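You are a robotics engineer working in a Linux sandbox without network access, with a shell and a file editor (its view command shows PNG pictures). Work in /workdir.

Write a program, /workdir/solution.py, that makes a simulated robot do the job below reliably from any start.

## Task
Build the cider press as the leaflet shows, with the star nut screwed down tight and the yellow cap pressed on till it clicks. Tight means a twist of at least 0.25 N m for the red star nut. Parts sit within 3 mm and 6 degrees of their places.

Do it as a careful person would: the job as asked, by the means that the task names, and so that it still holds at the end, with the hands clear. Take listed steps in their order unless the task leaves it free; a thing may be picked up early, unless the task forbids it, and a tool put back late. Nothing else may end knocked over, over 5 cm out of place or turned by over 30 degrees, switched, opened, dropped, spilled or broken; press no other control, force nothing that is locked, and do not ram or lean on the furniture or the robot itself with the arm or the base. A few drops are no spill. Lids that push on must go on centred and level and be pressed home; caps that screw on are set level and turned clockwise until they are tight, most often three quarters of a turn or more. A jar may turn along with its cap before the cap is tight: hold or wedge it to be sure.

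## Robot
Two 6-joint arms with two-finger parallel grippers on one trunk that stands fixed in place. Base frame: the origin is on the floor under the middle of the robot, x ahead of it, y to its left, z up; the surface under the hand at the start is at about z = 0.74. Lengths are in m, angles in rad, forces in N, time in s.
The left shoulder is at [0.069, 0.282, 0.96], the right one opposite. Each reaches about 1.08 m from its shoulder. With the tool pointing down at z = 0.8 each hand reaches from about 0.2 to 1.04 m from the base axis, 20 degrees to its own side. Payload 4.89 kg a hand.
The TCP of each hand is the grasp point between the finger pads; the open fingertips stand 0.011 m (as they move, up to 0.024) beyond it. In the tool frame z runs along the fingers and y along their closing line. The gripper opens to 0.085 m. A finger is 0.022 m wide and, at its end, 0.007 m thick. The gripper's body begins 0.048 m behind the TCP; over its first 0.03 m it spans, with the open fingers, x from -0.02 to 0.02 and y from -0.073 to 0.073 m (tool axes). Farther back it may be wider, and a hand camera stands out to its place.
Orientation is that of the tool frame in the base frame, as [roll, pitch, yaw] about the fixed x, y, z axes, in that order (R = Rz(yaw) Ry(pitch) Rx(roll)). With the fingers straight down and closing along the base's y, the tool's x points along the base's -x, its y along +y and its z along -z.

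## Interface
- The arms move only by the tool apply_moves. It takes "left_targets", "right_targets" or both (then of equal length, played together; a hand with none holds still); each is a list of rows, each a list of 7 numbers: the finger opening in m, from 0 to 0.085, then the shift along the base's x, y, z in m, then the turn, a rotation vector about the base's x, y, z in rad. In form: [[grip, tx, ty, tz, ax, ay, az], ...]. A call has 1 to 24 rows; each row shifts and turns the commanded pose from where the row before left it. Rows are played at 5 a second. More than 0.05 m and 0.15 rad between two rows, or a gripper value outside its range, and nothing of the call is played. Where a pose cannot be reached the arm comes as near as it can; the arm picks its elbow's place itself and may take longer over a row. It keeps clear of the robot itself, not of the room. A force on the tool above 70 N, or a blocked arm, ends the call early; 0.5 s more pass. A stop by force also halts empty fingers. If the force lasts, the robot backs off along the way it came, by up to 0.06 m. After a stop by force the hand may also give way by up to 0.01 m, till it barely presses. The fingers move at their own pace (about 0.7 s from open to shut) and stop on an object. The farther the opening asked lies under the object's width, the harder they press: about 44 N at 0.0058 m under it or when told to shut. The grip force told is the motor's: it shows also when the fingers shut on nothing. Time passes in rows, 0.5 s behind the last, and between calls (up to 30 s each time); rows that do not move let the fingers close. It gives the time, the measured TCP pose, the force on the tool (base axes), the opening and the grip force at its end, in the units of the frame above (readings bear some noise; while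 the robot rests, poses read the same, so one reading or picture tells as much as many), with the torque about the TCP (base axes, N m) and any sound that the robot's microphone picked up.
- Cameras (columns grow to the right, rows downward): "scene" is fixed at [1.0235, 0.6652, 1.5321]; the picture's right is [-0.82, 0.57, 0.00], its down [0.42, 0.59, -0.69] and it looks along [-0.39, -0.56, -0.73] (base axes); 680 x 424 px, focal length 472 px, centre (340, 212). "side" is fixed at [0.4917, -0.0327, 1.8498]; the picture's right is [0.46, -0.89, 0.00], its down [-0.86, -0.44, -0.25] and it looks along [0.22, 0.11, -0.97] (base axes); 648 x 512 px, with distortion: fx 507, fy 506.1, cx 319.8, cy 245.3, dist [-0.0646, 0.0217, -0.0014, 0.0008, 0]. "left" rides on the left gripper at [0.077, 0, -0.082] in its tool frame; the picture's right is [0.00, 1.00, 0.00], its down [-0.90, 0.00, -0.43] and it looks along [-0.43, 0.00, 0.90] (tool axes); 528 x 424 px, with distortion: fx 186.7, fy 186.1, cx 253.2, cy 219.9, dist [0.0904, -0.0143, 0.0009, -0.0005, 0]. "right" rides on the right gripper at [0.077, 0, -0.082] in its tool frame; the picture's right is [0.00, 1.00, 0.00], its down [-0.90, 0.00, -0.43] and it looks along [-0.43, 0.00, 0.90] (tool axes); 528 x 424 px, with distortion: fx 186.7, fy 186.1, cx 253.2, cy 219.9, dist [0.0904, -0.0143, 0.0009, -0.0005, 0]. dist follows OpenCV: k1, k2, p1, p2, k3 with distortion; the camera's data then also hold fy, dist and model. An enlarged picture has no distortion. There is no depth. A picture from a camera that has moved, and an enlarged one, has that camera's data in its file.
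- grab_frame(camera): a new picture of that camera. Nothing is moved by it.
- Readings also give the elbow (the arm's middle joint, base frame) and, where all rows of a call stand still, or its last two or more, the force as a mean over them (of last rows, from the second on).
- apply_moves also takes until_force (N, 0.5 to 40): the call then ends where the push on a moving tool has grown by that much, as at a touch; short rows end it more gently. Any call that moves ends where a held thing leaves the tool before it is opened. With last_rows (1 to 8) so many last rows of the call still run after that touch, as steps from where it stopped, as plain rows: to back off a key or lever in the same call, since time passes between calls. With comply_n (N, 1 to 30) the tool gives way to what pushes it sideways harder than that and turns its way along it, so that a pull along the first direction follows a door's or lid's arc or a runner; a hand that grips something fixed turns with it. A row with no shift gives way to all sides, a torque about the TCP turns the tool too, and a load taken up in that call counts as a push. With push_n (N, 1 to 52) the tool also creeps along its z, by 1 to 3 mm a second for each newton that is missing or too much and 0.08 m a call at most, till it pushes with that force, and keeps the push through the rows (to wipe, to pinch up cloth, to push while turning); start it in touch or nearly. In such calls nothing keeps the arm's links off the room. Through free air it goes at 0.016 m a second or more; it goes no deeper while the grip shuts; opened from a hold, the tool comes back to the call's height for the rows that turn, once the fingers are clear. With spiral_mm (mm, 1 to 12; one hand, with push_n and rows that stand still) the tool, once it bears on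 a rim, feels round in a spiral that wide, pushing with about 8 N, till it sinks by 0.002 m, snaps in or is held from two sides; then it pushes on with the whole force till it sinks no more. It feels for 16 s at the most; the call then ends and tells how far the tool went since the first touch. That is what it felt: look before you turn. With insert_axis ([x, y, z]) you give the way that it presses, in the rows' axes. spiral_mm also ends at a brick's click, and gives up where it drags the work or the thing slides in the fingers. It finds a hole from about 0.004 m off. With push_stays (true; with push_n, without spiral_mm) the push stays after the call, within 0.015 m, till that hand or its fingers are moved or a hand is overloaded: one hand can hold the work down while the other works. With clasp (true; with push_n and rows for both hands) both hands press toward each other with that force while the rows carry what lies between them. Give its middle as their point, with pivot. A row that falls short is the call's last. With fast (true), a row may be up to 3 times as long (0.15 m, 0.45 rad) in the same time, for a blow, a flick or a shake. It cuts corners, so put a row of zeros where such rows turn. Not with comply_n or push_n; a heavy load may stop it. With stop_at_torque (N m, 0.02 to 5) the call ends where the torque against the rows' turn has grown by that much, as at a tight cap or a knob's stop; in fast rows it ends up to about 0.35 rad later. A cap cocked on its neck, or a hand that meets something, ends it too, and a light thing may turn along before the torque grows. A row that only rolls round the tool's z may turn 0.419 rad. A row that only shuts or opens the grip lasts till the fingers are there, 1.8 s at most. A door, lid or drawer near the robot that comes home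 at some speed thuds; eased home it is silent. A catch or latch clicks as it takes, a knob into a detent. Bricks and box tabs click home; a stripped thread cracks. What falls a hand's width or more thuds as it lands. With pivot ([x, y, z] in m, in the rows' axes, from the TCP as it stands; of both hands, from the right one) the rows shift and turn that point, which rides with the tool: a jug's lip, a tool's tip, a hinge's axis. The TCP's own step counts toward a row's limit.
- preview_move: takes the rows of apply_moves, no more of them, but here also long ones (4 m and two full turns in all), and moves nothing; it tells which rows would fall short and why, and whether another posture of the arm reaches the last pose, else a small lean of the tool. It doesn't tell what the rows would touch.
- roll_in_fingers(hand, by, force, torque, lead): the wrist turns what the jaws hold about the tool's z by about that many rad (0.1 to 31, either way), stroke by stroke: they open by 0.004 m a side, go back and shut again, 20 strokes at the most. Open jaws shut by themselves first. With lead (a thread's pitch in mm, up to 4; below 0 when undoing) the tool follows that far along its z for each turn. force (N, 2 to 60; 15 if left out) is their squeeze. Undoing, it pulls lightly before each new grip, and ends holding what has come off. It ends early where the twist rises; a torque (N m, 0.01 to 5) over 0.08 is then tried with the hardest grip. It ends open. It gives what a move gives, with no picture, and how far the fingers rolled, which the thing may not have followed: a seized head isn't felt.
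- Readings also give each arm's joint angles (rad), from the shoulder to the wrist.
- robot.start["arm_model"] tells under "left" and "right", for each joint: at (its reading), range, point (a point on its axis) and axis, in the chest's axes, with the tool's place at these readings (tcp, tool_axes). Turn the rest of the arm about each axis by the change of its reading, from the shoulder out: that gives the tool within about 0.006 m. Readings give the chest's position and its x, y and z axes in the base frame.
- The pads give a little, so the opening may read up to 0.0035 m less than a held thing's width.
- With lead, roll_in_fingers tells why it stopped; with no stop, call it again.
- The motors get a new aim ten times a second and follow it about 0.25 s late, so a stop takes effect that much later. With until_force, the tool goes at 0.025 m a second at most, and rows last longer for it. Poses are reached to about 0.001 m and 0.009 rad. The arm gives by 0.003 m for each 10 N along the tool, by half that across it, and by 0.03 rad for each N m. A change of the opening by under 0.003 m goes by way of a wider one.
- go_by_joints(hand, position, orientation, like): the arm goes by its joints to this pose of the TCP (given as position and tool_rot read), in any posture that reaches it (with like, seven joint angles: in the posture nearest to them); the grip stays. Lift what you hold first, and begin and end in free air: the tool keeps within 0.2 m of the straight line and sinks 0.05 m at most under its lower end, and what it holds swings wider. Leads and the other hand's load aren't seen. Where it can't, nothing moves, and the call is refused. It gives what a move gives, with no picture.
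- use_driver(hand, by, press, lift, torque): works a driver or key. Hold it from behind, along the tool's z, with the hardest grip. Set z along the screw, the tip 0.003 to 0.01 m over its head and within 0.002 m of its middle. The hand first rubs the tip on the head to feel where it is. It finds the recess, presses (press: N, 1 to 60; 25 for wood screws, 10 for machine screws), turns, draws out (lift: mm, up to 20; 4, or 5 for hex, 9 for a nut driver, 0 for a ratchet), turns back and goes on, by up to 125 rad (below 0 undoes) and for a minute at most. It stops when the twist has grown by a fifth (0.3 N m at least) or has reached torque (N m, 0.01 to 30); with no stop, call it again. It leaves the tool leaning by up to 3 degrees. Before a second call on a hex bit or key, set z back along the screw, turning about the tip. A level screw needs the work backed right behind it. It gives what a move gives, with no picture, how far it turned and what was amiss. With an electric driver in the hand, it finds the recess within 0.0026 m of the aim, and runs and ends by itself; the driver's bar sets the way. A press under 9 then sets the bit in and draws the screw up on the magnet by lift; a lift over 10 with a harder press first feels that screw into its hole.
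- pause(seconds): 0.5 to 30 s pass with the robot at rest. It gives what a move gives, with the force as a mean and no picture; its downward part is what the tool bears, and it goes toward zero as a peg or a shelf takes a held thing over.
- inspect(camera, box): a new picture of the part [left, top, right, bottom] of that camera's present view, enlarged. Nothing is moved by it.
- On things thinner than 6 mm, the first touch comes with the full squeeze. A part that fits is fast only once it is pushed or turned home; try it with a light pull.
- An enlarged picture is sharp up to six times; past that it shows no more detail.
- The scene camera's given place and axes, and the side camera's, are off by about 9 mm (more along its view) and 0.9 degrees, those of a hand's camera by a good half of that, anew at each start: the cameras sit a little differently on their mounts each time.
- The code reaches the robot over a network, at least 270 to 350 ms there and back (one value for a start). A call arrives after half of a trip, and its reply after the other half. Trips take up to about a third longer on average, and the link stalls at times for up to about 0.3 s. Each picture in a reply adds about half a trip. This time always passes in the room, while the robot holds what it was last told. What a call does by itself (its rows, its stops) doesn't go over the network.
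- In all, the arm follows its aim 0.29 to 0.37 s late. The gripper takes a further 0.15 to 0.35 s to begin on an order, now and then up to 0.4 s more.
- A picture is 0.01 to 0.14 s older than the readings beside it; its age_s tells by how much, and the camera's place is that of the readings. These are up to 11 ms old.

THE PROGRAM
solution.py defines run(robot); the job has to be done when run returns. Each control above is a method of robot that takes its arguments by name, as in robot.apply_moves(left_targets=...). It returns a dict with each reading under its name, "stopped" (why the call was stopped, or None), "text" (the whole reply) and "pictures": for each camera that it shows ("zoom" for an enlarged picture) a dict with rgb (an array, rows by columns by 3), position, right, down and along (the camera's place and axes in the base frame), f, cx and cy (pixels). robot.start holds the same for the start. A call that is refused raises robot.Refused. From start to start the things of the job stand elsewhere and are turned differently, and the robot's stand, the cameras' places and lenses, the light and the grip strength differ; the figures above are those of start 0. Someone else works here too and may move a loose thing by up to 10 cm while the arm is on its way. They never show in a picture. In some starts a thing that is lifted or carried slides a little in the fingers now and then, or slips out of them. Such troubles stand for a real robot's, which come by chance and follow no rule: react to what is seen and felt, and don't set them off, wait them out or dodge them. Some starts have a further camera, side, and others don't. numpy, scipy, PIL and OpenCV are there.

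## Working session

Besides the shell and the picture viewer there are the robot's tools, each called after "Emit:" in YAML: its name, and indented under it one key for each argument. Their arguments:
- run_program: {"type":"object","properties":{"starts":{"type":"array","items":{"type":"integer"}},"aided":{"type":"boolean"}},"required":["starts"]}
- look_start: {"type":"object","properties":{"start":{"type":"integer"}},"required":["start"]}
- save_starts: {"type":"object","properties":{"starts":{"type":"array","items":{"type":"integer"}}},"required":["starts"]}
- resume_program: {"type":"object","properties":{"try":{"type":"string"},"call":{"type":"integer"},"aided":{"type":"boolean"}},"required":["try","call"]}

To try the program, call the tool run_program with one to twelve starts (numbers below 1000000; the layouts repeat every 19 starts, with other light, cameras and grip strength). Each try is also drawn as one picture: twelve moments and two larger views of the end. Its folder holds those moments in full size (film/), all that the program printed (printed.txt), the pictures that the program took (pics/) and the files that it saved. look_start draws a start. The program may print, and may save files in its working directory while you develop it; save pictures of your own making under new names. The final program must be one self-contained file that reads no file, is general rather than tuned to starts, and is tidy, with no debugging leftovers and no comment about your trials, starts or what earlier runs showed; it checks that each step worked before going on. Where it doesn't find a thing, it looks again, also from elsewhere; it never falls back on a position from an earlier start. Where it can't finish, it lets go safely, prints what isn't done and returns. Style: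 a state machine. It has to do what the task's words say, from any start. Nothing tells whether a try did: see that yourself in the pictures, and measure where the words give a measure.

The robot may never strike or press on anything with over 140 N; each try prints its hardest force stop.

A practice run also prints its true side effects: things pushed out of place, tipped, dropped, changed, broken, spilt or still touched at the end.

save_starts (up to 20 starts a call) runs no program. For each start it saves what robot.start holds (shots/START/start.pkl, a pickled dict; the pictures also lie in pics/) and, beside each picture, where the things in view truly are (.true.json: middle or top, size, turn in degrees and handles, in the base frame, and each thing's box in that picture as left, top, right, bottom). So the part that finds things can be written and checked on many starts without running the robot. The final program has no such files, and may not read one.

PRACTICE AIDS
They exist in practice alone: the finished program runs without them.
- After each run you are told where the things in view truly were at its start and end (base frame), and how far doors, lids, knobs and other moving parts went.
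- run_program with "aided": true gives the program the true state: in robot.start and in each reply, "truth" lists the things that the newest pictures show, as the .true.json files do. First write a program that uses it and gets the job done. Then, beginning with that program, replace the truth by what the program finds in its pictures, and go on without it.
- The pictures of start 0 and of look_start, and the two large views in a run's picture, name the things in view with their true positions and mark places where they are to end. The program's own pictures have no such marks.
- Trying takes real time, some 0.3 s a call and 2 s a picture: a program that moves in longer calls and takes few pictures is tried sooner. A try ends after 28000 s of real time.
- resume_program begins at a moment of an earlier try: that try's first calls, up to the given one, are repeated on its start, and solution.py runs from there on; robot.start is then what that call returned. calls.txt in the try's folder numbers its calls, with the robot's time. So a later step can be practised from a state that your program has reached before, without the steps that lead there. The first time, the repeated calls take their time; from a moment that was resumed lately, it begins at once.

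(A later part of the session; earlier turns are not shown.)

Emit:
run_program:
  starts: [4037,4017,4015,4019,4022,4010,4012,4013,4014,4016,4020,4021]

```text
start 4037: the program ran to its end; ended at 1045 s after 442 calls; force stops 0; side effects: none; picture: runs/029_start4037/film.png
truly, at the start (base frame, m): cider press pan middle [0.698, 0.05, 0.848], turned 94.0 degrees; slotted foot ring middle [0.434, 0.053, 0.748], turned -7.0 degrees; oak stave middle [0.578, 0.371, 0.796], turned -95.0 degrees; oak stave middle [0.574, 0.328, 0.796], turned -95.0 degrees; oak stave middle [0.571, 0.284, 0.796], turned -95.0 degrees; oak stave middle [0.567, 0.24, 0.796], turned -95.0 degrees; oak stave middle [0.563, 0.196, 0.796], turned -95.0 degrees; oak stave middle [0.632, 0.367, 0.796], turned -95.0 degrees; oak stave middle [0.628, 0.323, 0.796], turned -95.0 degrees; oak stave middle [0.624, 0.279, 0.796], turned -95.0 degrees; oak stave middle [0.621, 0.235, 0.796], turned -95.0 degrees; oak stave middle [0.617, 0.191, 0.796], turned -95.0 degrees; top hoop middle [0.603, -0.165, 0.748], turned -11.0 degrees; pressing plate middle [0.634, -0.443, 0.785], turned -119.0 degrees; pressure block middle [0.408, -0.223, 0.751], turned 71.0 degrees; thrust ring middle [0.335, -0.094, 0.745], turned -6.0 degrees
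truly, at the end (base frame, m): cider press pan middle [0.698, 0.05, 0.848], turned 94.0 degrees; slotted foot ring middle [0.686, 0.049, 0.793], turned -14.0 degrees; oak stave middle [0.746, 0.034, 0.835], turned 166.0 degrees; oak stave middle [0.725, 0.002, 0.835], turned -50.0 degrees; oak stave middle [0.743, 0.072, 0.835], turned -158.0 degrees; oak stave middle [0.69, -0.012, 0.835], turned -86.0 degrees; oak stave middle [0.718, 0.101, 0.835], turned -122.0 degrees; oak stave middle [0.653, -0.003, 0.835], turned -122.0 degrees; oak stave middle [0.682, 0.11, 0.835], turned -86.0 degrees; oak stave middle [0.629, 0.026, 0.835], turned -158.0 degrees; oak stave middle [0.646, 0.096, 0.835], turned -50.0 degrees; oak stave middle [0.627, 0.064, 0.835], turned 166.0 degrees; top hoop middle [0.685, 0.05, 0.88], turned 94.0 degrees; pressing plate middle [0.686, 0.049, 0.845], turned -66.0 degrees; pressure block middle [0.686, 0.049, 0.901], turned 93.0 degrees; thrust ring middle [0.686, 0.048, 0.917], turned -16.0 degrees
thrust ring: the fingers did not close on it

start 4017: the program ran to its end; ended at 1578 s after 645 calls; force stops 0; side effects: none; picture: runs/029_start4017/film.png
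truly, at the start (base frame, m): cider press pan middle [0.746, 0.086, 0.848], turned 80.0 degrees; slotted foot ring middle [0.629, 0.365, 0.748], turned -128.0 degrees; oak stave middle [0.802, 0.429, 0.796], turned -97.0 degrees; oak stave middle [0.797, 0.386, 0.796], turned -97.0 degrees; oak stave middle [0.791, 0.342, 0.796], turned -97.0 degrees; oak stave middle [0.785, 0.298, 0.796], turned -97.0 degrees; oak stave middle [0.78, 0.255, 0.796], turned -97.0 degrees; oak stave middle [0.856, 0.422, 0.796], turned -97.0 degrees; oak stave middle [0.85, 0.379, 0.796], turned -97.0 degrees; oak stave middle [0.844, 0.335, 0.796], turned -97.0 degrees; oak stave middle [0.839, 0.291, 0.796], turned -97.0 degrees; oak stave middle [0.833, 0.248, 0.796], turned -97.0 degrees; top hoop middle [0.78, -0.145, 0.748], turned -20.0 degrees; pressing plate middle [0.74, -0.341, 0.785], turned 178.0 degrees; pressure block middle [0.594, -0.094, 0.751], turned -56.0 degrees; thrust ring middle [0.587, -0.231, 0.745], turned -161.0 degrees
truly, at the end (base frame, m): cider press pan middle [0.746, 0.086, 0.848], turned 80.0 degrees; slotted foot ring middle [0.734, 0.088, 0.793], turned -139.0 degrees; oak stave middle [0.721, 0.028, 0.835], turned -103.0 degrees; oak stave middle [0.759, 0.032, 0.835], turned -67.0 degrees; oak stave middle [0.787, 0.057, 0.835], turned -31.0 degrees; oak stave middle [0.795, 0.094, 0.835], turned -174.0 degrees; oak stave middle [0.78, 0.129, 0.835], turned -139.0 degrees; oak stave middle [0.682, 0.119, 0.835], turned -31.0 degrees; oak stave middle [0.71, 0.145, 0.835], turned 114.0 degrees; oak stave middle [0.747, 0.148, 0.835], turned -103.0 degrees; oak stave middle [0.688, 0.047, 0.835], turned -139.0 degrees; oak stave middle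 [0.673, 0.082, 0.835], turned -175.0 degrees; top hoop middle [0.736, 0.088, 0.88], turned -102.0 degrees; pressing plate middle [0.735, 0.087, 0.845], turned -165.0 degrees; pressure block middle [0.734, 0.087, 0.901], turned 79.0 degrees; thrust ring middle [0.735, 0.087, 0.917], turned -124.0 degrees
strainer: the right hand lost what it held
strainer: it had to be drawn into the open
stave: it does not seem to sit right
pressure block: the right hand lost what it held
pressure block: the left hand lost what it held

start 4015: the program ran to its end; ended at 1217 s after 486 calls; force stops 0; side effects: none; picture: runs/029_start4015/film.png
truly, at the start (base frame, m): cider press pan middle [0.362, 0.202, 0.848], turned -160.0 degrees; slotted foot ring middle [0.429, 0.529, 0.748], turned 104.0 degrees; oak stave middle [0.541, 0.374, 0.796], turned -90.0 degrees; oak stave middle [0.541, 0.33, 0.796], turned -90.0 degrees; oak stave middle [0.541, 0.286, 0.796], turned -90.0 degrees; oak stave middle [0.541, 0.242, 0.796], turned -90.0 degrees; oak stave middle [0.541, 0.198, 0.796], turned -90.0 degrees; oak stave middle [0.595, 0.374, 0.796], turned -90.0 degrees; oak stave middle [0.595, 0.33, 0.796], turned -90.0 degrees; oak stave middle [0.595, 0.286, 0.796], turned -90.0 degrees; oak stave middle [0.595, 0.242, 0.796], turned -90.0 degrees; oak stave middle [0.595, 0.198, 0.796], turned -90.0 degrees; top hoop middle [0.543, -0.084, 0.748], turned -176.0 degrees; pressing plate middle [0.573, -0.287, 0.785], turned -160.0 degrees; pressure block middle [0.342, -0.132, 0.751], turned 46.0 degrees; thrust ring middle [0.319, -0.014, 0.745], turned 159.0 degrees
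truly, at the end (base frame, m): cider press pan middle [0.362, 0.202, 0.848], turned -160.0 degrees; slotted foot ring middle [0.366, 0.19, 0.793], turned 57.0 degrees; oak stave middle [0.404, 0.143, 0.835], turned -51.0 degrees; oak stave middle [0.425, 0.174, 0.835], turned -15.0 degrees; oak stave middle [0.369, 0.129, 0.835], turned -87.0 degrees; oak stave middle [0.423, 0.213, 0.835], turned 21.0 degrees; oak stave middle [0.332, 0.139, 0.835], turned -123.0 degrees; oak stave middle [0.4, 0.242, 0.835], turned -123.0 degrees; oak stave middle [0.309, 0.168, 0.835], turned 21.0 degrees; oak stave middle [0.363, 0.252, 0.835], turned 93.0 degrees; oak stave middle [0.307, 0.206, 0.835], turned -15.0 degrees; oak stave middle [0.328, 0.238, 0.835], turned -51.0 degrees; top hoop middle [0.366, 0.192, 0.88], turned -160.0 degrees; pressing plate middle [0.366, 0.191, 0.845], turned -80.0 degrees; pressure block middle [0.366, 0.192, 0.901], turned 20.0 degrees; thrust ring middle [0.366, 0.191, 0.917], turned -179.0 degrees
thrust ring: it does not seem to sit right
star nut: the right hand lost what it held

start 4019: the program ran to its end; ended at 882 s after 378 calls; force stops 0; side effects: none; picture: runs/029_start4019/film.png
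truly, at the start (base frame, m): cider press pan middle [0.648, 0.065, 0.848], turned -90.0 degrees; slotted foot ring middle [0.515, 0.324, 0.748], turned -96.0 degrees; oak stave middle [0.738, 0.451, 0.796], turned -100.0 degrees; oak stave middle [0.731, 0.408, 0.796], turned -100.0 degrees; oak stave middle [0.724, 0.364, 0.796], turned -100.0 degrees; oak stave middle [0.716, 0.321, 0.796], turned -100.0 degrees; oak stave middle [0.709, 0.278, 0.796], turned -100.0 degrees; oak stave middle [0.792, 0.442, 0.796], turned -100.0 degrees; oak stave middle [0.784, 0.399, 0.796], turned -100.0 degrees; oak stave middle [0.777, 0.355, 0.796], turned -100.0 degrees; oak stave middle [0.77, 0.312, 0.796], turned -100.0 degrees; oak stave middle [0.762, 0.269, 0.796], turned -100.0 degrees; top hoop middle [0.695, -0.172, 0.748], turned -23.0 degrees; pressing plate middle [0.728, -0.413, 0.785], turned 28.0 degrees; pressure block middle [0.576, -0.363, 0.751], turned 145.0 degrees; thrust ring middle [0.509, -0.259, 0.745], turned 9.0 degrees
truly, at the end (base frame, m): cider press pan middle [0.648, 0.065, 0.848], turned -90.0 degrees; slotted foot ring middle [0.66, 0.064, 0.793], turned 162.0 degrees; oak stave middle [0.696, 0.114, 0.835], turned -126.0 degrees; oak stave middle [0.66, 0.003, 0.835], turned -90.0 degrees; oak stave middle [0.718, 0.083, 0.835], turned -162.0 degrees; oak stave middle [0.718, 0.046, 0.835], turned 162.0 degrees; oak stave middle [0.696, 0.015, 0.835], turned -54.0 degrees; oak stave middle [0.602, 0.083, 0.835], turned -18.0 degrees; oak stave middle [0.623, 0.114, 0.835], turned -54.0 degrees; oak stave middle [0.601, 0.046, 0.835], turned -162.0 degrees; oak stave middle [0.623, 0.015, 0.835], turned -126.0 degrees; oak stave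 middle [0.659, 0.126, 0.835], turned -90.0 degrees; top hoop middle [0.66, 0.065, 0.88], turned 90.0 degrees; pressing plate middle [0.659, 0.065, 0.845], turned 78.0 degrees; pressure block middle [0.659, 0.065, 0.901], turned -90.0 degrees; thrust ring middle [0.66, 0.065, 0.917], turned 38.0 degrees

start 4022: the program ran to its end; ended at 1005 s after 417 calls; force stops 0; side effects: none; picture: runs/029_start4022/film.png
truly, at the start (base frame, m): cider press pan middle [0.765, 0.002, 0.848], turned -87.0 degrees; slotted foot ring middle [0.575, 0.224, 0.748], turned 37.0 degrees; oak stave middle [0.742, 0.361, 0.796], turned -96.0 degrees; oak stave middle [0.737, 0.317, 0.796], turned -96.0 degrees; oak stave middle [0.733, 0.273, 0.796], turned -96.0 degrees; oak stave middle [0.728, 0.229, 0.796], turned -96.0 degrees; oak stave middle [0.723, 0.186, 0.796], turned -96.0 degrees; oak stave middle [0.796, 0.355, 0.796], turned -96.0 degrees; oak stave middle [0.791, 0.311, 0.796], turned -96.0 degrees; oak stave middle [0.786, 0.267, 0.796], turned -96.0 degrees; oak stave middle [0.781, 0.223, 0.796], turned -96.0 degrees; oak stave middle [0.776, 0.18, 0.796], turned -96.0 degrees; top hoop middle [0.796, -0.226, 0.748], turned -22.0 degrees; pressing plate middle [0.814, -0.441, 0.785], turned 92.0 degrees; pressure block middle [0.584, 0.0, 0.751], turned -67.0 degrees; thrust ring middle [0.549, -0.158, 0.745], turned -135.0 degrees
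truly, at the end (base frame, m): cider press pan middle [0.765, 0.002, 0.848], turned -88.0 degrees; slotted foot ring middle [0.777, 0.002, 0.793], turned -16.0 degrees; oak stave middle [0.836, -0.015, 0.835], turned -16.0 degrees; oak stave middle [0.815, -0.046, 0.835], turned -52.0 degrees; oak stave middle [0.835, 0.024, 0.835], turned -160.0 degrees; oak stave middle [0.779, -0.059, 0.835], turned -88.0 degrees; oak stave middle [0.811, 0.053, 0.835], turned -124.0 degrees; oak stave middle [0.744, -0.049, 0.835], turned -124.0 degrees; oak stave middle [0.775, 0.064, 0.835], turned -88.0 degrees; oak stave middle [0.72, -0.019, 0.835], turned -160.0 degrees; oak stave middle [0.739, 0.05, 0.835], turned -52.0 degrees; oak stave middle [0.719, 0.019, 0.835], turned 164.0 degrees; top hoop middle [0.778, 0.001, 0.88], turned -88.0 degrees; pressing plate middle [0.777, 0.002, 0.845], turned 125.0 degrees; pressure block middle [0.778, 0.003, 0.901], turned -88.0 degrees; thrust ring middle [0.777, 0.003, 0.917], turned -144.0 degrees
stave: it does not seem to sit right

start 4010: the program ran to its end; ended at 939 s after 395 calls; force stops 0; side effects: none; picture: runs/029_start4010/film.png
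truly, at the start (base frame, m): cider press pan middle [0.708, 0.015, 0.848], turned -68.0 degrees; slotted foot ring middle [0.548, 0.247, 0.748], turned -95.0 degrees; oak stave middle [0.758, 0.386, 0.796], turned -109.0 degrees; oak stave middle [0.744, 0.344, 0.796], turned -109.0 degrees; oak stave middle [0.729, 0.302, 0.796], turned -109.0 degrees; oak stave middle [0.715, 0.261, 0.796], turned -109.0 degrees; oak stave middle [0.701, 0.219, 0.796], turned -109.0 degrees; oak stave middle [0.809, 0.368, 0.796], turned -109.0 degrees; oak stave middle [0.795, 0.326, 0.796], turned -109.0 degrees; oak stave middle [0.781, 0.285, 0.796], turned -109.0 degrees; oak stave middle [0.766, 0.243, 0.796], turned -109.0 degrees; oak stave middle [0.752, 0.202, 0.796], turned -109.0 degrees; top hoop middle [0.712, -0.258, 0.748], turned 68.0 degrees; pressing plate middle [0.585, -0.454, 0.785], turned 95.0 degrees; pressure block middle [0.516, 0.032, 0.751], turned 109.0 degrees; thrust ring middle [0.533, -0.091, 0.745], turned 5.0 degrees
truly, at the end (base frame, m): cider press pan middle [0.709, 0.015, 0.848], turned -68.0 degrees; slotted foot ring middle [0.72, 0.019, 0.793], turned -140.0 degrees; oak stave middle [0.705, -0.041, 0.835], turned -104.0 degrees; oak stave middle [0.767, 0.059, 0.835], turned -140.0 degrees; oak stave middle [0.743, -0.038, 0.835], turned -68.0 degrees; oak stave middle [0.782, 0.024, 0.835], turned -176.0 degrees; oak stave middle [0.772, -0.013, 0.835], turned -32.0 degrees; oak stave middle [0.668, 0.052, 0.835], turned -32.0 degrees; oak stave middle [0.659, 0.015, 0.835], turned -176.0 degrees; oak stave middle [0.697, 0.076, 0.835], turned -68.0 degrees; oak stave middle [0.673, -0.02, 0.835], turned -139.0 degrees;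 oak stave middle [0.735, 0.079, 0.835], turned -104.0 degrees; top hoop middle [0.72, 0.019, 0.88], turned 112.0 degrees; pressing plate middle [0.72, 0.02, 0.845], turned 167.0 degrees; pressure block middle [0.72, 0.02, 0.901], turned 112.0 degrees; thrust ring middle [0.719, 0.02, 0.917], turned 17.0 degrees
star nut: it does not seem to sit right

start 4012: the program ran to its end; ended at 1385 s after 559 calls; force stops 0; side effects: none; picture: runs/029_start4012/film.png
truly, at the start (base frame, m): cider press pan middle [0.698, -0.077, 0.848], turned -92.0 degrees; slotted foot ring middle [0.579, 0.166, 0.748], turned 85.0 degrees; oak stave middle [0.729, 0.289, 0.796], turned -97.0 degrees; oak stave middle [0.723, 0.246, 0.796], turned -97.0 degrees; oak stave middle [0.718, 0.202, 0.796], turned -97.0 degrees; oak stave middle [0.712, 0.159, 0.796], turned -97.0 degrees; oak stave middle [0.706, 0.115, 0.796], turned -97.0 degrees; oak stave middle [0.783, 0.282, 0.796], turned -97.0 degrees; oak stave middle [0.777, 0.239, 0.796], turned -97.0 degrees; oak stave middle [0.771, 0.195, 0.796], turned -97.0 degrees; oak stave middle [0.765, 0.152, 0.796], turned -97.0 degrees; oak stave middle [0.76, 0.108, 0.796], turned -97.0 degrees; top hoop middle [0.729, -0.33, 0.748], turned -16.0 degrees; pressing plate middle [0.744, -0.536, 0.785], turned -23.0 degrees; pressure block middle [0.561, -0.237, 0.751], turned -97.0 degrees; thrust ring middle [0.568, -0.335, 0.745], turned 18.0 degrees
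truly, at the end (base frame, m): cider press pan middle [0.698, -0.077, 0.848], turned -92.0 degrees; slotted foot ring middle [0.711, -0.077, 0.793], turned 51.0 degrees; oak stave middle [0.768, -0.099, 0.835], turned 160.0 degrees; oak stave middle [0.744, -0.128, 0.835], turned -56.0 degrees; oak stave middle [0.77, -0.06, 0.835], turned -164.0 degrees; oak stave middle [0.708, -0.139, 0.835], turned -93.0 degrees; oak stave middle [0.748, -0.029, 0.835], turned -129.0 degrees; oak stave middle [0.672, -0.125, 0.835], turned -129.0 degrees; oak stave middle [0.713, -0.016, 0.835], turned -92.0 degrees; oak stave middle [0.651, -0.094, 0.835], turned -165.0 degrees; oak stave middle [0.677, -0.026, 0.835], turned -57.0 degrees; oak stave middle [0.653, -0.055, 0.835], turned 160.0 degrees; top hoop middle [0.71, -0.078, 0.88], turned 87.0 degrees; pressing plate middle [0.709, -0.077, 0.845], turned 23.0 degrees; pressure block middle [0.71, -0.078, 0.901], turned -93.0 degrees; thrust ring middle [0.71, -0.078, 0.917], turned 12.0 degrees
top hoop: the right hand lost what it held
thrust ring: the right hand lost what it held
thrust ring: the fingers did not close on it
yellow cap: the left hand lost what it held
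yellow cap: it is not where it was

start 4013: the program ran to its end; ended at 910 s after 391 calls; force stops 0; side effects: none; picture: runs/029_start4013/film.png
truly, at the start (base frame, m): cider press pan middle [0.666, 0.12, 0.848], turned -89.0 degrees; slotted foot ring middle [0.585, 0.31, 0.748], turned -86.0 degrees; oak stave middle [0.791, 0.436, 0.796], turned -89.0 degrees; oak stave middle [0.792, 0.392, 0.796], turned -89.0 degrees; oak stave middle [0.793, 0.348, 0.796], turned -89.0 degrees; oak stave middle [0.794, 0.304, 0.796], turned -89.0 degrees; oak stave middle [0.795, 0.26, 0.796], turned -89.0 degrees; oak stave middle [0.845, 0.438, 0.796], turned -89.0 degrees; oak stave middle [0.846, 0.394, 0.796], turned -89.0 degrees; oak stave middle [0.847, 0.35, 0.796], turned -89.0 degrees; oak stave middle [0.848, 0.306, 0.796], turned -89.0 degrees; oak stave middle [0.849, 0.262, 0.796], turned -89.0 degrees; top hoop middle [0.706, -0.087, 0.748], turned -10.0 degrees; pressing plate middle [0.712, -0.279, 0.785], turned 18.0 degrees; pressure block middle [0.494, -0.207, 0.751], turned -176.0 degrees; thrust ring middle [0.499, -0.054, 0.745], turned -162.0 degrees
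truly, at the end (base frame, m): cider press pan middle [0.666, 0.12, 0.848], turned -89.0 degrees; slotted foot ring middle [0.678, 0.121, 0.793], turned -127.0 degrees; oak stave middle [0.735, 0.101, 0.835], turned -19.0 degrees; oak stave middle [0.713, 0.071, 0.835], turned -55.0 degrees; oak stave middle [0.736, 0.139, 0.835], turned -163.0 degrees; oak stave middle [0.677, 0.059, 0.835], turned -91.0 degrees; oak stave middle [0.714, 0.17, 0.835], turned -127.0 degrees; oak stave middle [0.641, 0.071, 0.835], turned -127.0 degrees; oak stave middle [0.679, 0.182, 0.835], turned -91.0 degrees; oak stave middle [0.619, 0.103, 0.835], turned -163.0 degrees; oak stave middle [0.643, 0.171, 0.835], turned -55.0 degrees; oak stave middle [0.62, 0.141, 0.835], turned -18.0 degrees; top hoop middle [0.678, 0.12, 0.88], turned -89.0 degrees; pressing plate middle [0.677, 0.12, 0.845], turned 48.0 degrees; pressure block middle [0.677, 0.12, 0.901], turned -89.0 degrees; thrust ring middle [0.677, 0.121, 0.917], turned -152.0 degrees

start 4014: the program ran to its end; ended at 971 s after 401 calls; force stops 0; side effects: none; picture: runs/029_start4014/film.png
truly, at the start (base frame, m): cider press pan middle [0.54, -0.03, 0.848], turned -90.0 degrees; slotted foot ring middle [0.441, 0.211, 0.748], turned -81.0 degrees; oak stave middle [0.643, 0.349, 0.796], turned -107.0 degrees; oak stave middle [0.631, 0.306, 0.796], turned -107.0 degrees; oak stave middle [0.618, 0.264, 0.796], turned -107.0 degrees; oak stave middle [0.606, 0.222, 0.796], turned -107.0 degrees; oak stave middle [0.593, 0.18, 0.796], turned -107.0 degrees; oak stave middle [0.695, 0.333, 0.796], turned -107.0 degrees; oak stave middle [0.682, 0.291, 0.796], turned -107.0 degrees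; oak stave middle [0.67, 0.249, 0.796], turned -107.0 degrees; oak stave middle [0.657, 0.207, 0.796], turned -107.0 degrees; oak stave middle [0.645, 0.164, 0.796], turned -107.0 degrees; top hoop middle [0.574, -0.228, 0.748], turned -9.0 degrees; pressing plate middle [0.635, -0.434, 0.785], turned 119.0 degrees; pressure block middle [0.394, -0.252, 0.751], turned 63.0 degrees; thrust ring middle [0.404, -0.48, 0.745], turned 120.0 degrees
truly, at the end (base frame, m): cider press pan middle [0.54, -0.03, 0.848], turned -90.0 degrees; slotted foot ring middle [0.552, -0.031, 0.793], turned -162.0 degrees; oak stave middle [0.516, -0.08, 0.835], turned -126.0 degrees; oak stave middle [0.552, -0.092, 0.835], turned -90.0 degrees; oak stave middle [0.588, -0.081, 0.835], turned -54.0 degrees; oak stave middle [0.611, -0.051, 0.835], turned 161.0 degrees; oak stave middle [0.611, -0.013, 0.835], turned -162.0 degrees; oak stave middle [0.516, 0.019, 0.835], turned -54.0 degrees; oak stave middle [0.553, 0.03, 0.835], turned -90.0 degrees; oak stave middle [0.589, 0.018, 0.835], turned -127.0 degrees; oak stave middle [0.494, -0.05, 0.835], turned -163.0 degrees; oak stave middle [0.494, -0.012, 0.835], turned 162.0 degrees; top hoop middle [0.552, -0.03, 0.88], turned 89.0 degrees; pressing plate middle [0.552, -0.03, 0.845], turned 170.0 degrees; pressure block middle [0.553, -0.03, 0.901], turned 90.0 degrees; thrust ring middle [0.552, -0.03, 0.917], turned 170.0 degrees
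stave: it does not seem to sit right
top hoop: it does not seem to sit right

start 4016: the program ran to its end; ended at 998 s after 409 calls; force stops 0; side effects: none; picture: runs/029_start4016/film.png
truly, at the start (base frame, m): cider press pan middle [0.766, -0.009, 0.848], turned -97.0 degrees; slotted foot ring middle [0.666, 0.238, 0.748], turned -64.0 degrees; oak stave middle [0.823, 0.33, 0.796], turned -91.0 degrees; oak stave middle [0.822, 0.286, 0.796], turned -91.0 degrees; oak stave middle [0.821, 0.242, 0.796], turned -91.0 degrees; oak stave middle [0.82, 0.198, 0.796], turned -91.0 degrees; oak stave middle [0.819, 0.154, 0.796], turned -91.0 degrees; oak stave middle [0.877, 0.328, 0.796], turned -91.0 degrees; oak stave middle [0.876, 0.285, 0.796], turned -91.0 degrees; oak stave middle [0.875, 0.241, 0.796], turned -91.0 degrees; oak stave middle [0.874, 0.197, 0.796], turned -91.0 degrees; oak stave middle [0.873, 0.153, 0.796], turned -91.0 degrees; top hoop middle [0.797, -0.264, 0.748], turned -96.0 degrees; pressing plate middle [0.846, -0.523, 0.785], turned -152.0 degrees; pressure block middle [0.579, -0.049, 0.751], turned 176.0 degrees; thrust ring middle [0.637, -0.296, 0.745], turned -172.0 degrees
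truly, at the end (base frame, m): cider press pan middle [0.766, -0.008, 0.848], turned -97.0 degrees; slotted foot ring middle [0.778, -0.01, 0.793], turned -62.0 degrees; oak stave middle [0.833, -0.037, 0.835], turned -26.0 degrees; oak stave middle [0.806, -0.065, 0.835], turned -62.0 degrees; oak stave middle [0.838, 0.0, 0.835], turned -170.0 degrees; oak stave middle [0.769, -0.071, 0.835], turned -98.0 degrees; oak stave middle [0.821, 0.034, 0.835], turned -134.0 degrees; oak stave middle [0.735, -0.055, 0.835], turned -134.0 degrees; oak stave middle [0.787, 0.051, 0.835], turned -98.0 degrees; oak stave middle [0.717, -0.021, 0.835], turned -170.0 degrees; oak stave middle [0.749, 0.044, 0.835], turned -63.0 degrees; oak stave middle [0.723, 0.017, 0.835], turned -26.0 degrees; top hoop middle [0.779, -0.01, 0.88], turned 83.0 degrees; pressing plate middle [0.778, -0.009, 0.845], turned -109.0 degrees; pressure block middle [0.778, -0.01, 0.901], turned -97.0 degrees; thrust ring middle [0.779, -0.01, 0.917], turned -148.0 degrees

start 4020: the program ran to its end; ended at 892 s after 385 calls; force stops 0; side effects: none; picture: runs/029_start4020/film.png
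truly, at the start (base frame, m): cider press pan middle [0.598, 0.115, 0.848], turned -90.0 degrees; slotted foot ring middle [0.534, 0.357, 0.748], turned -92.0 degrees; oak stave middle [0.72, 0.426, 0.796], turned -91.0 degrees; oak stave middle [0.719, 0.382, 0.796], turned -91.0 degrees; oak stave middle [0.718, 0.338, 0.796], turned -91.0 degrees; oak stave middle [0.716, 0.294, 0.796], turned -91.0 degrees; oak stave middle [0.715, 0.25, 0.796], turned -91.0 degrees; oak stave middle [0.774, 0.425, 0.796], turned -91.0 degrees; oak stave middle [0.773, 0.381, 0.796], turned -91.0 degrees; oak stave middle [0.772, 0.337, 0.796], turned -91.0 degrees; oak stave middle [0.77, 0.293, 0.796], turned -91.0 degrees; oak stave middle [0.769, 0.249, 0.796], turned -91.0 degrees; top hoop middle [0.63, -0.095, 0.748], turned -20.0 degrees; pressing plate middle [0.66, -0.26, 0.785], turned -90.0 degrees; pressure block middle [0.446, -0.051, 0.751], turned 2.0 degrees; thrust ring middle [0.413, 0.021, 0.745], turned -53.0 degrees
truly, at the end (base frame, m): cider press pan middle [0.598, 0.115, 0.848], turned -90.0 degrees; slotted foot ring middle [0.61, 0.114, 0.793], turned -162.0 degrees; oak stave middle [0.645, 0.065, 0.835], turned -54.0 degrees; oak stave middle [0.668, 0.095, 0.835], turned -18.0 degrees; oak stave middle [0.668, 0.134, 0.835], turned -162.0 degrees; oak stave middle [0.609, 0.053, 0.835], turned -90.0 degrees; oak stave middle [0.646, 0.164, 0.835], turned -126.0 degrees; oak stave middle [0.61, 0.176, 0.835], turned -91.0 degrees; oak stave middle [0.574, 0.065, 0.835], turned -126.0 degrees; oak stave middle [0.551, 0.096, 0.835], turned -162.0 degrees; oak stave middle [0.574, 0.164, 0.835], turned -54.0 degrees; oak stave middle [0.551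, 0.133, 0.835], turned -18.0 degrees; top hoop middle [0.609, 0.116, 0.88], turned 90.0 degrees; pressing plate middle [0.609, 0.115, 0.845], turned -60.0 degrees; pressure block middle [0.61, 0.115, 0.901], turned 90.0 degrees; thrust ring middle [0.61, 0.115, 0.917], turned -22.0 degrees

start 4021: the program ran to its end; ended at 925 s after 400 calls; force stops 0; side effects: none; picture: runs/029_start4021/film.png
truly, at the start (base frame, m): cider press pan middle [0.548, -0.035, 0.848], turned -90.0 degrees; slotted foot ring middle [0.445, 0.219, 0.748], turned 171.0 degrees; oak stave middle [0.583, 0.301, 0.796], turned -91.0 degrees; oak stave middle [0.582, 0.257, 0.796], turned -91.0 degrees; oak stave middle [0.581, 0.213, 0.796], turned -91.0 degrees; oak stave middle [0.58, 0.169, 0.796], turned -91.0 degrees; oak stave middle [0.579, 0.125, 0.796], turned -91.0 degrees; oak stave middle [0.637, 0.3, 0.796], turned -91.0 degrees; oak stave middle [0.636, 0.256, 0.796], turned -91.0 degrees; oak stave middle [0.635, 0.212, 0.796], turned -91.0 degrees; oak stave middle [0.634, 0.168, 0.796], turned -91.0 degrees; oak stave middle [0.633, 0.124, 0.796], turned -91.0 degrees; top hoop middle [0.549, -0.267, 0.748], turned -2.0 degrees; pressing plate middle [0.605, -0.455, 0.785], turned 110.0 degrees; pressure block middle [0.369, -0.127, 0.751], turned 3.0 degrees; thrust ring middle [0.348, 0.058, 0.745], turned 4.0 degrees
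truly, at the end (base frame, m): cider press pan middle [0.548, -0.035, 0.848], turned -90.0 degrees; slotted foot ring middle [0.56, -0.034, 0.793], turned 90.0 degrees; oak stave middle [0.596, -0.084, 0.835], turned -54.0 degrees; oak stave middle [0.618, -0.054, 0.835], turned 162.0 degrees; oak stave middle [0.56, -0.096, 0.835], turned -90.0 degrees; oak stave middle [0.618, -0.016, 0.835], turned -162.0 degrees; oak stave middle [0.596, 0.015, 0.835], turned -126.0 degrees; oak stave middle [0.524, -0.084, 0.835], turned -126.0 degrees; oak stave middle [0.502, -0.053, 0.835], turned -162.0 degrees; oak stave middle [0.56, 0.027, 0.835], turned -90.0 degrees; oak stave middle [0.502, -0.015, 0.835], turned 162.0 degrees; oak stave middle [0.524, 0.016, 0.835], turned -54.0 degrees; top hoop middle [0.561, -0.034, 0.88], turned 90.0 degrees; pressing plate middle [0.56, -0.035, 0.845], turned 160.0 degrees; pressure block middle [0.56, -0.036, 0.901], turned 90.0 degrees; thrust ring middle [0.56, -0.035, 0.917], turned 10.0 degrees
strainer: it does not seem to sit right
top hoop: it does not seem to sit right
```

```bash
cd /workdir; cat dev/last.py; python3 dev/last.py 029; ls runs/029_start4010 runs/029_start4010/film; tail -45 runs/029_start4010/calls.txt
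```

```text
import cv2,glob,numpy as np,sys
ims=[]
for d in sorted(glob.glob(f'/workdir/runs/{sys.argv[1]}_*')):
    f=sorted(glob.glob(d+'/pics/*_zoom.png'),key=lambda p:int(p.split('/')[-1].split('_')[0]))
    im=cv2.resize(cv2.imread(f[-1]),(528,424)); cv2.putText(im,d.split('start')[-1],(5,20),0,.7,(0,255,255),2); ims.append(im)
while len(ims)%3: ims.append(ims[0]*0)
cv2.imwrite('/workdir/s1.png',np.vstack([np.hstack(ims[i:i+3]) for i in range(0,len(ims),3)]))
runs/029_start4010:
calls.txt
film
film.png
pics
printed.txt
solution.py

runs/029_start4010/film:
00_0s.png
01_43s.png
02_72s.png
03_127s.png
04_164s.png
05_235s.png
06_295s.png
07_409s.png
08_511s.png
09_716s.png
10_839s.png
11_939s.png
351 825.2 s apply_moves
352 825.5 s inspect
353 827.3 s apply_moves
354 829.0 s apply_moves
355 833.6 s apply_moves
356 838.2 s apply_moves
357 839.4 s apply_moves
358 843.6 s apply_moves
359 843.9 s inspect
360 845.6 s apply_moves
361 847.3 s apply_moves
362 851.9 s apply_moves
363 855.7 s apply_moves
364 857.1 s apply_moves
365 859.9 s apply_moves
366 861.7 s apply_moves
367 863.7 s apply_moves
368 864.1 s inspect
369 866.7 s apply_moves
370 870.4 s apply_moves
371 874.0 s apply_moves
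372 878.0 s apply_moves
373 881.6 s apply_moves
374 882.0 s inspect
375 886.0 s apply_moves
376 886.4 s inspect
377 890.6 s apply_moves
378 891.0 s inspect
379 895.0 s apply_moves
380 895.4 s inspect
381 907.9 s apply_moves
382 908.2 s inspect
383 909.6 s apply_moves
384 911.7 s apply_moves
385 913.3 s apply_moves
386 915.1 s apply_moves
387 920.0 s apply_moves
388 920.4 s inspect
389 922.4 s apply_moves
390 924.5 s apply_moves
391 928.3 s apply_moves
392 929.9 s apply_moves
393 931.9 s apply_moves
394 932.3 s inspect
395 938.8 s apply_moves
```

View /workdir/s1.png

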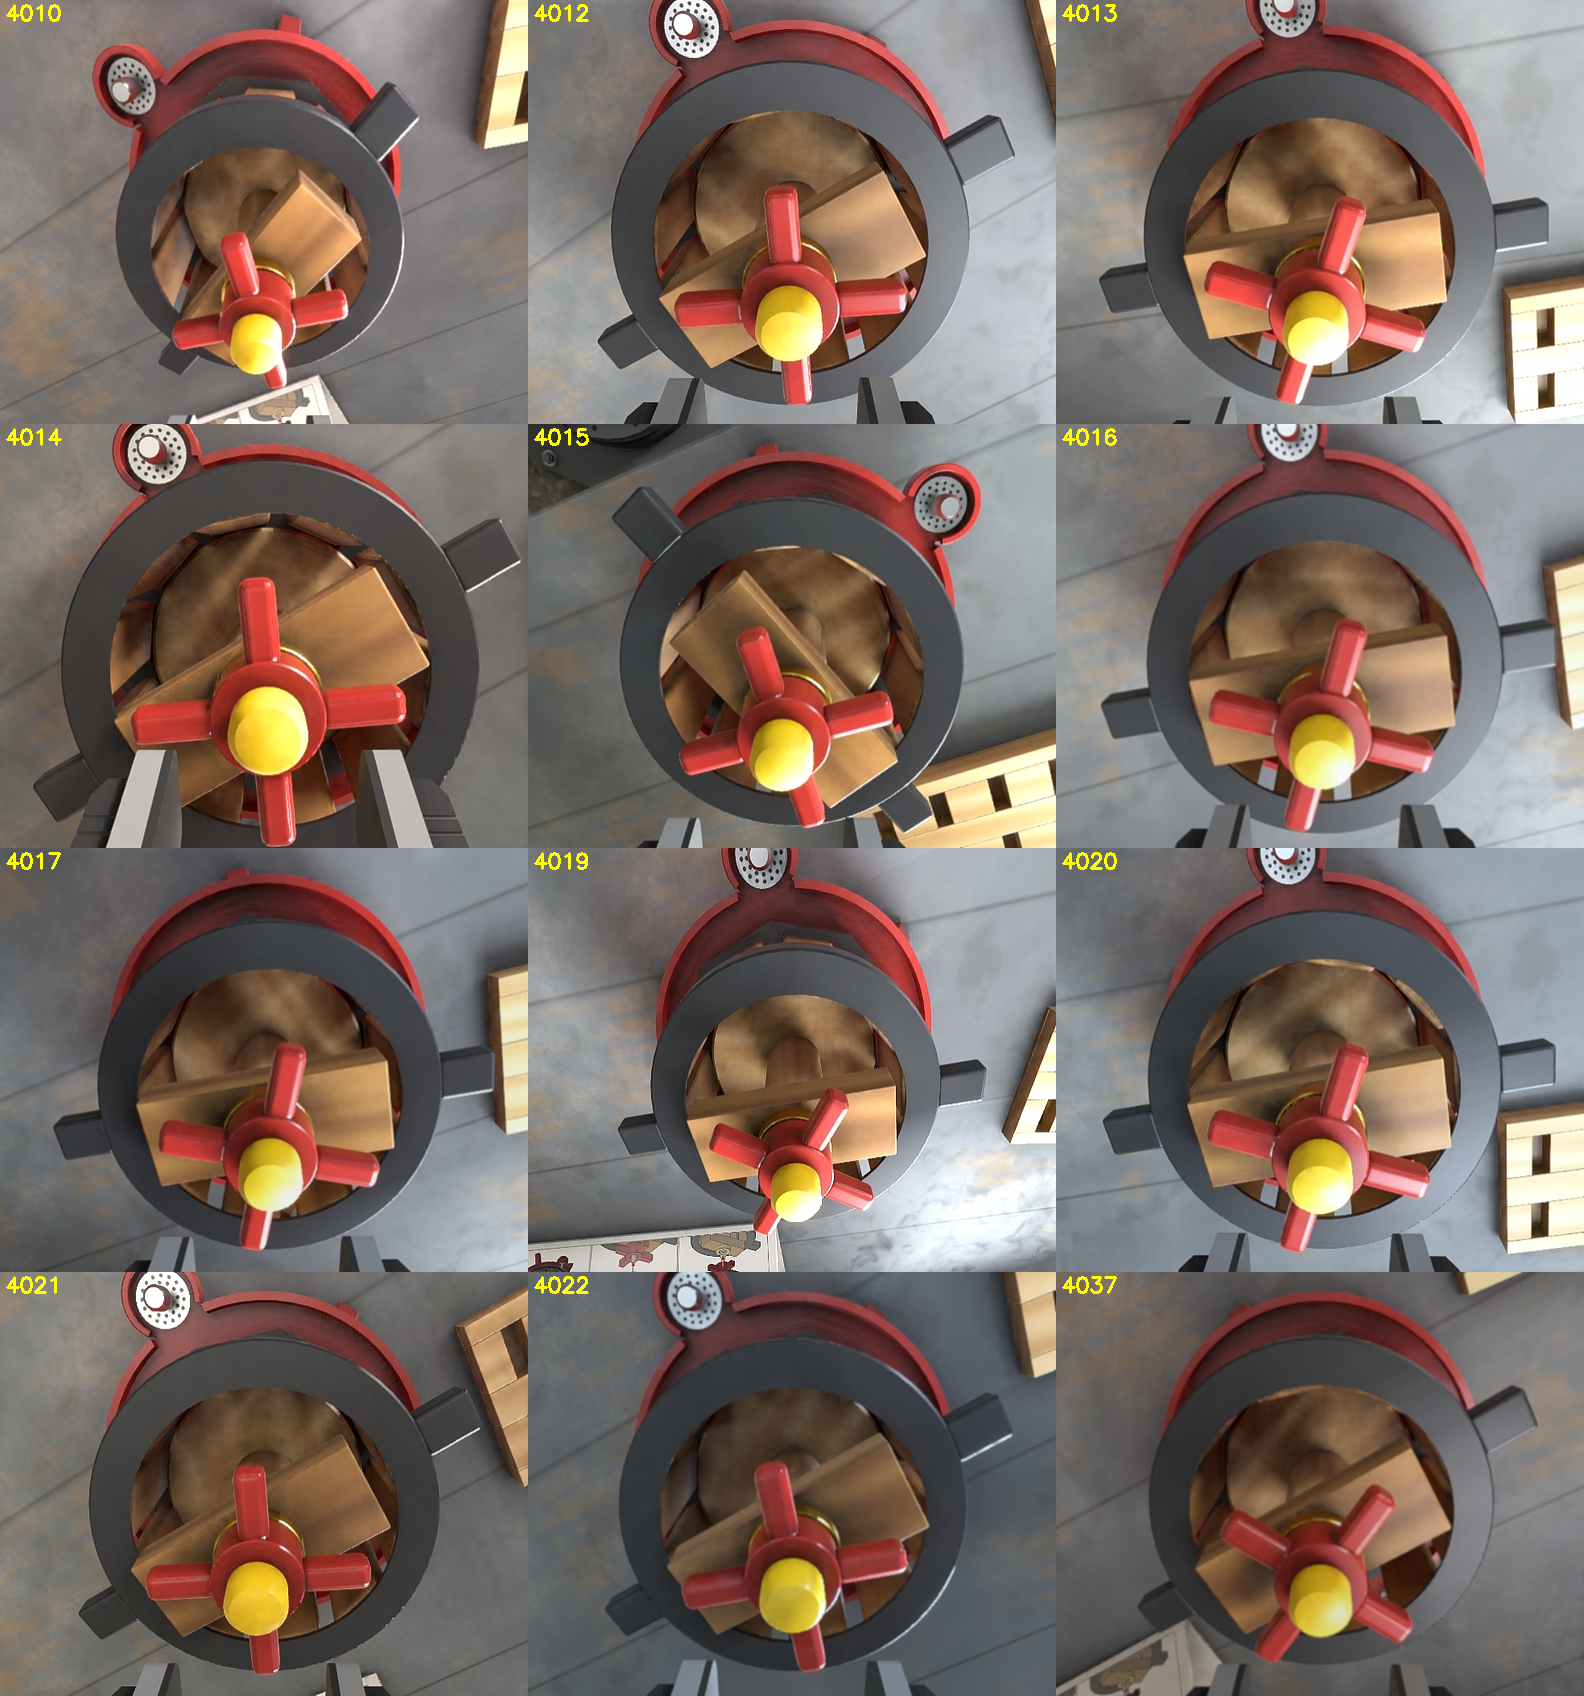

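View /workdir/runs/029_start4017/film.png

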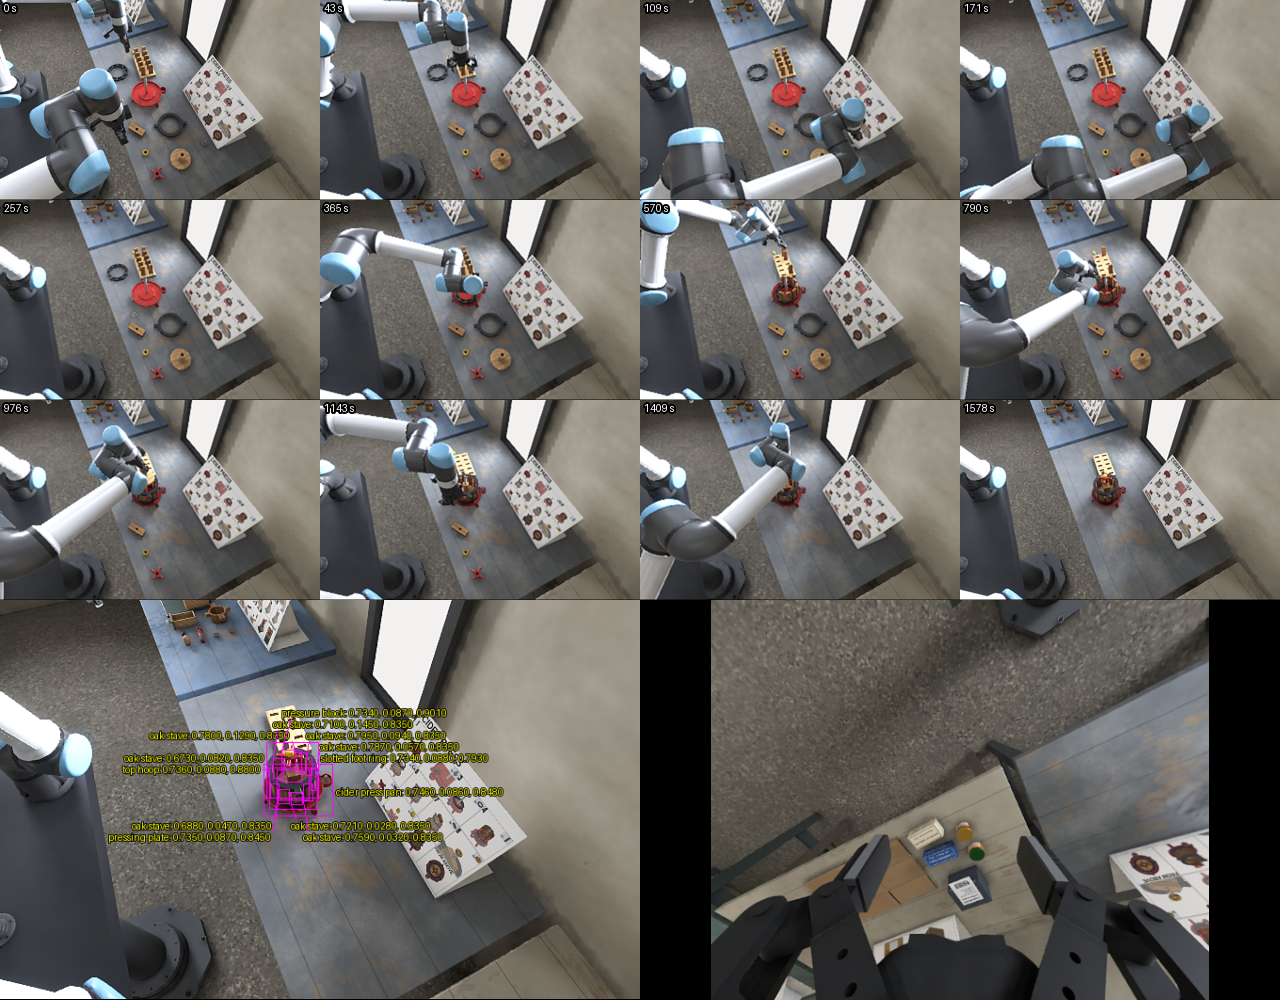

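View /workdir/runs/029_start4037/film.png

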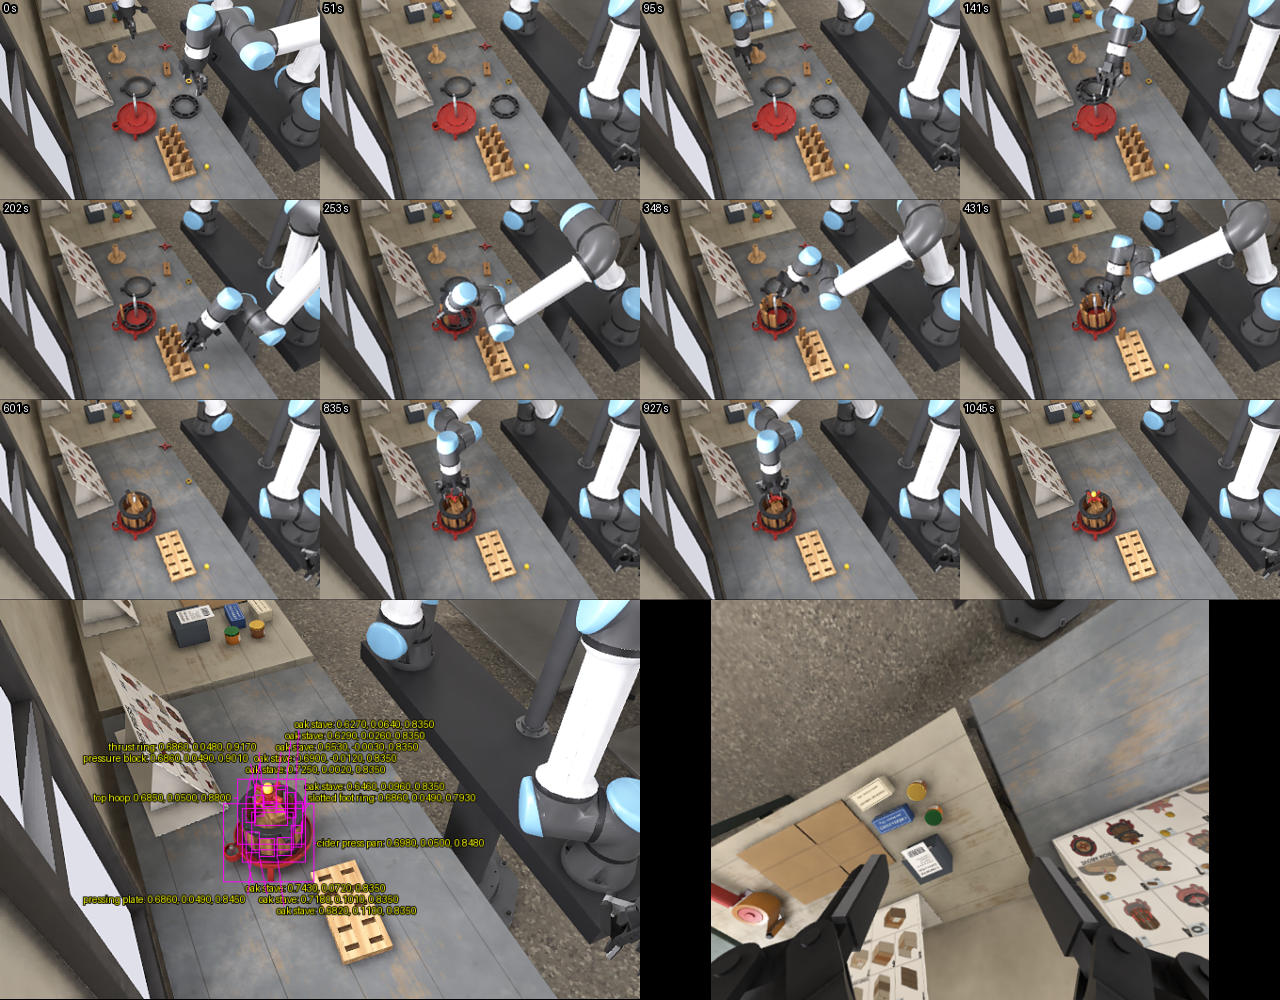

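```bash
cd /workdir; cat > dev/last2.py <<'EOF'
import cv2,glob,numpy as np,sys
ims=[]
for r in sys.argv[1:]:
    r,a,b=r.split(':')
    f=sorted(glob.glob(f'/workdir/runs/{r}/pics/*_zoom.png'),key=lambda p:int(p.split('/')[-1].split('_')[0]))
    for p in f[int(a):int(b)]:
        im=cv2.resize(cv2.imread(p),(330,265)); cv2.putText(im,r[-4:]+' '+p.split('/')[-1][:3],(5,20),0,.6,(0,255,255),2); ims.append(im)
while len(ims)%5: ims.append(ims[0]*0)
cv2.imwrite('/workdir/s2.png',np.vstack([np.hstack(ims[i:i+5]) for i in range(0,len(ims),5)]))
EOF
python3 dev/last2.py 029_start4017:-21:-11 029_start4037:-23:-13
```

```text
(no output)
```

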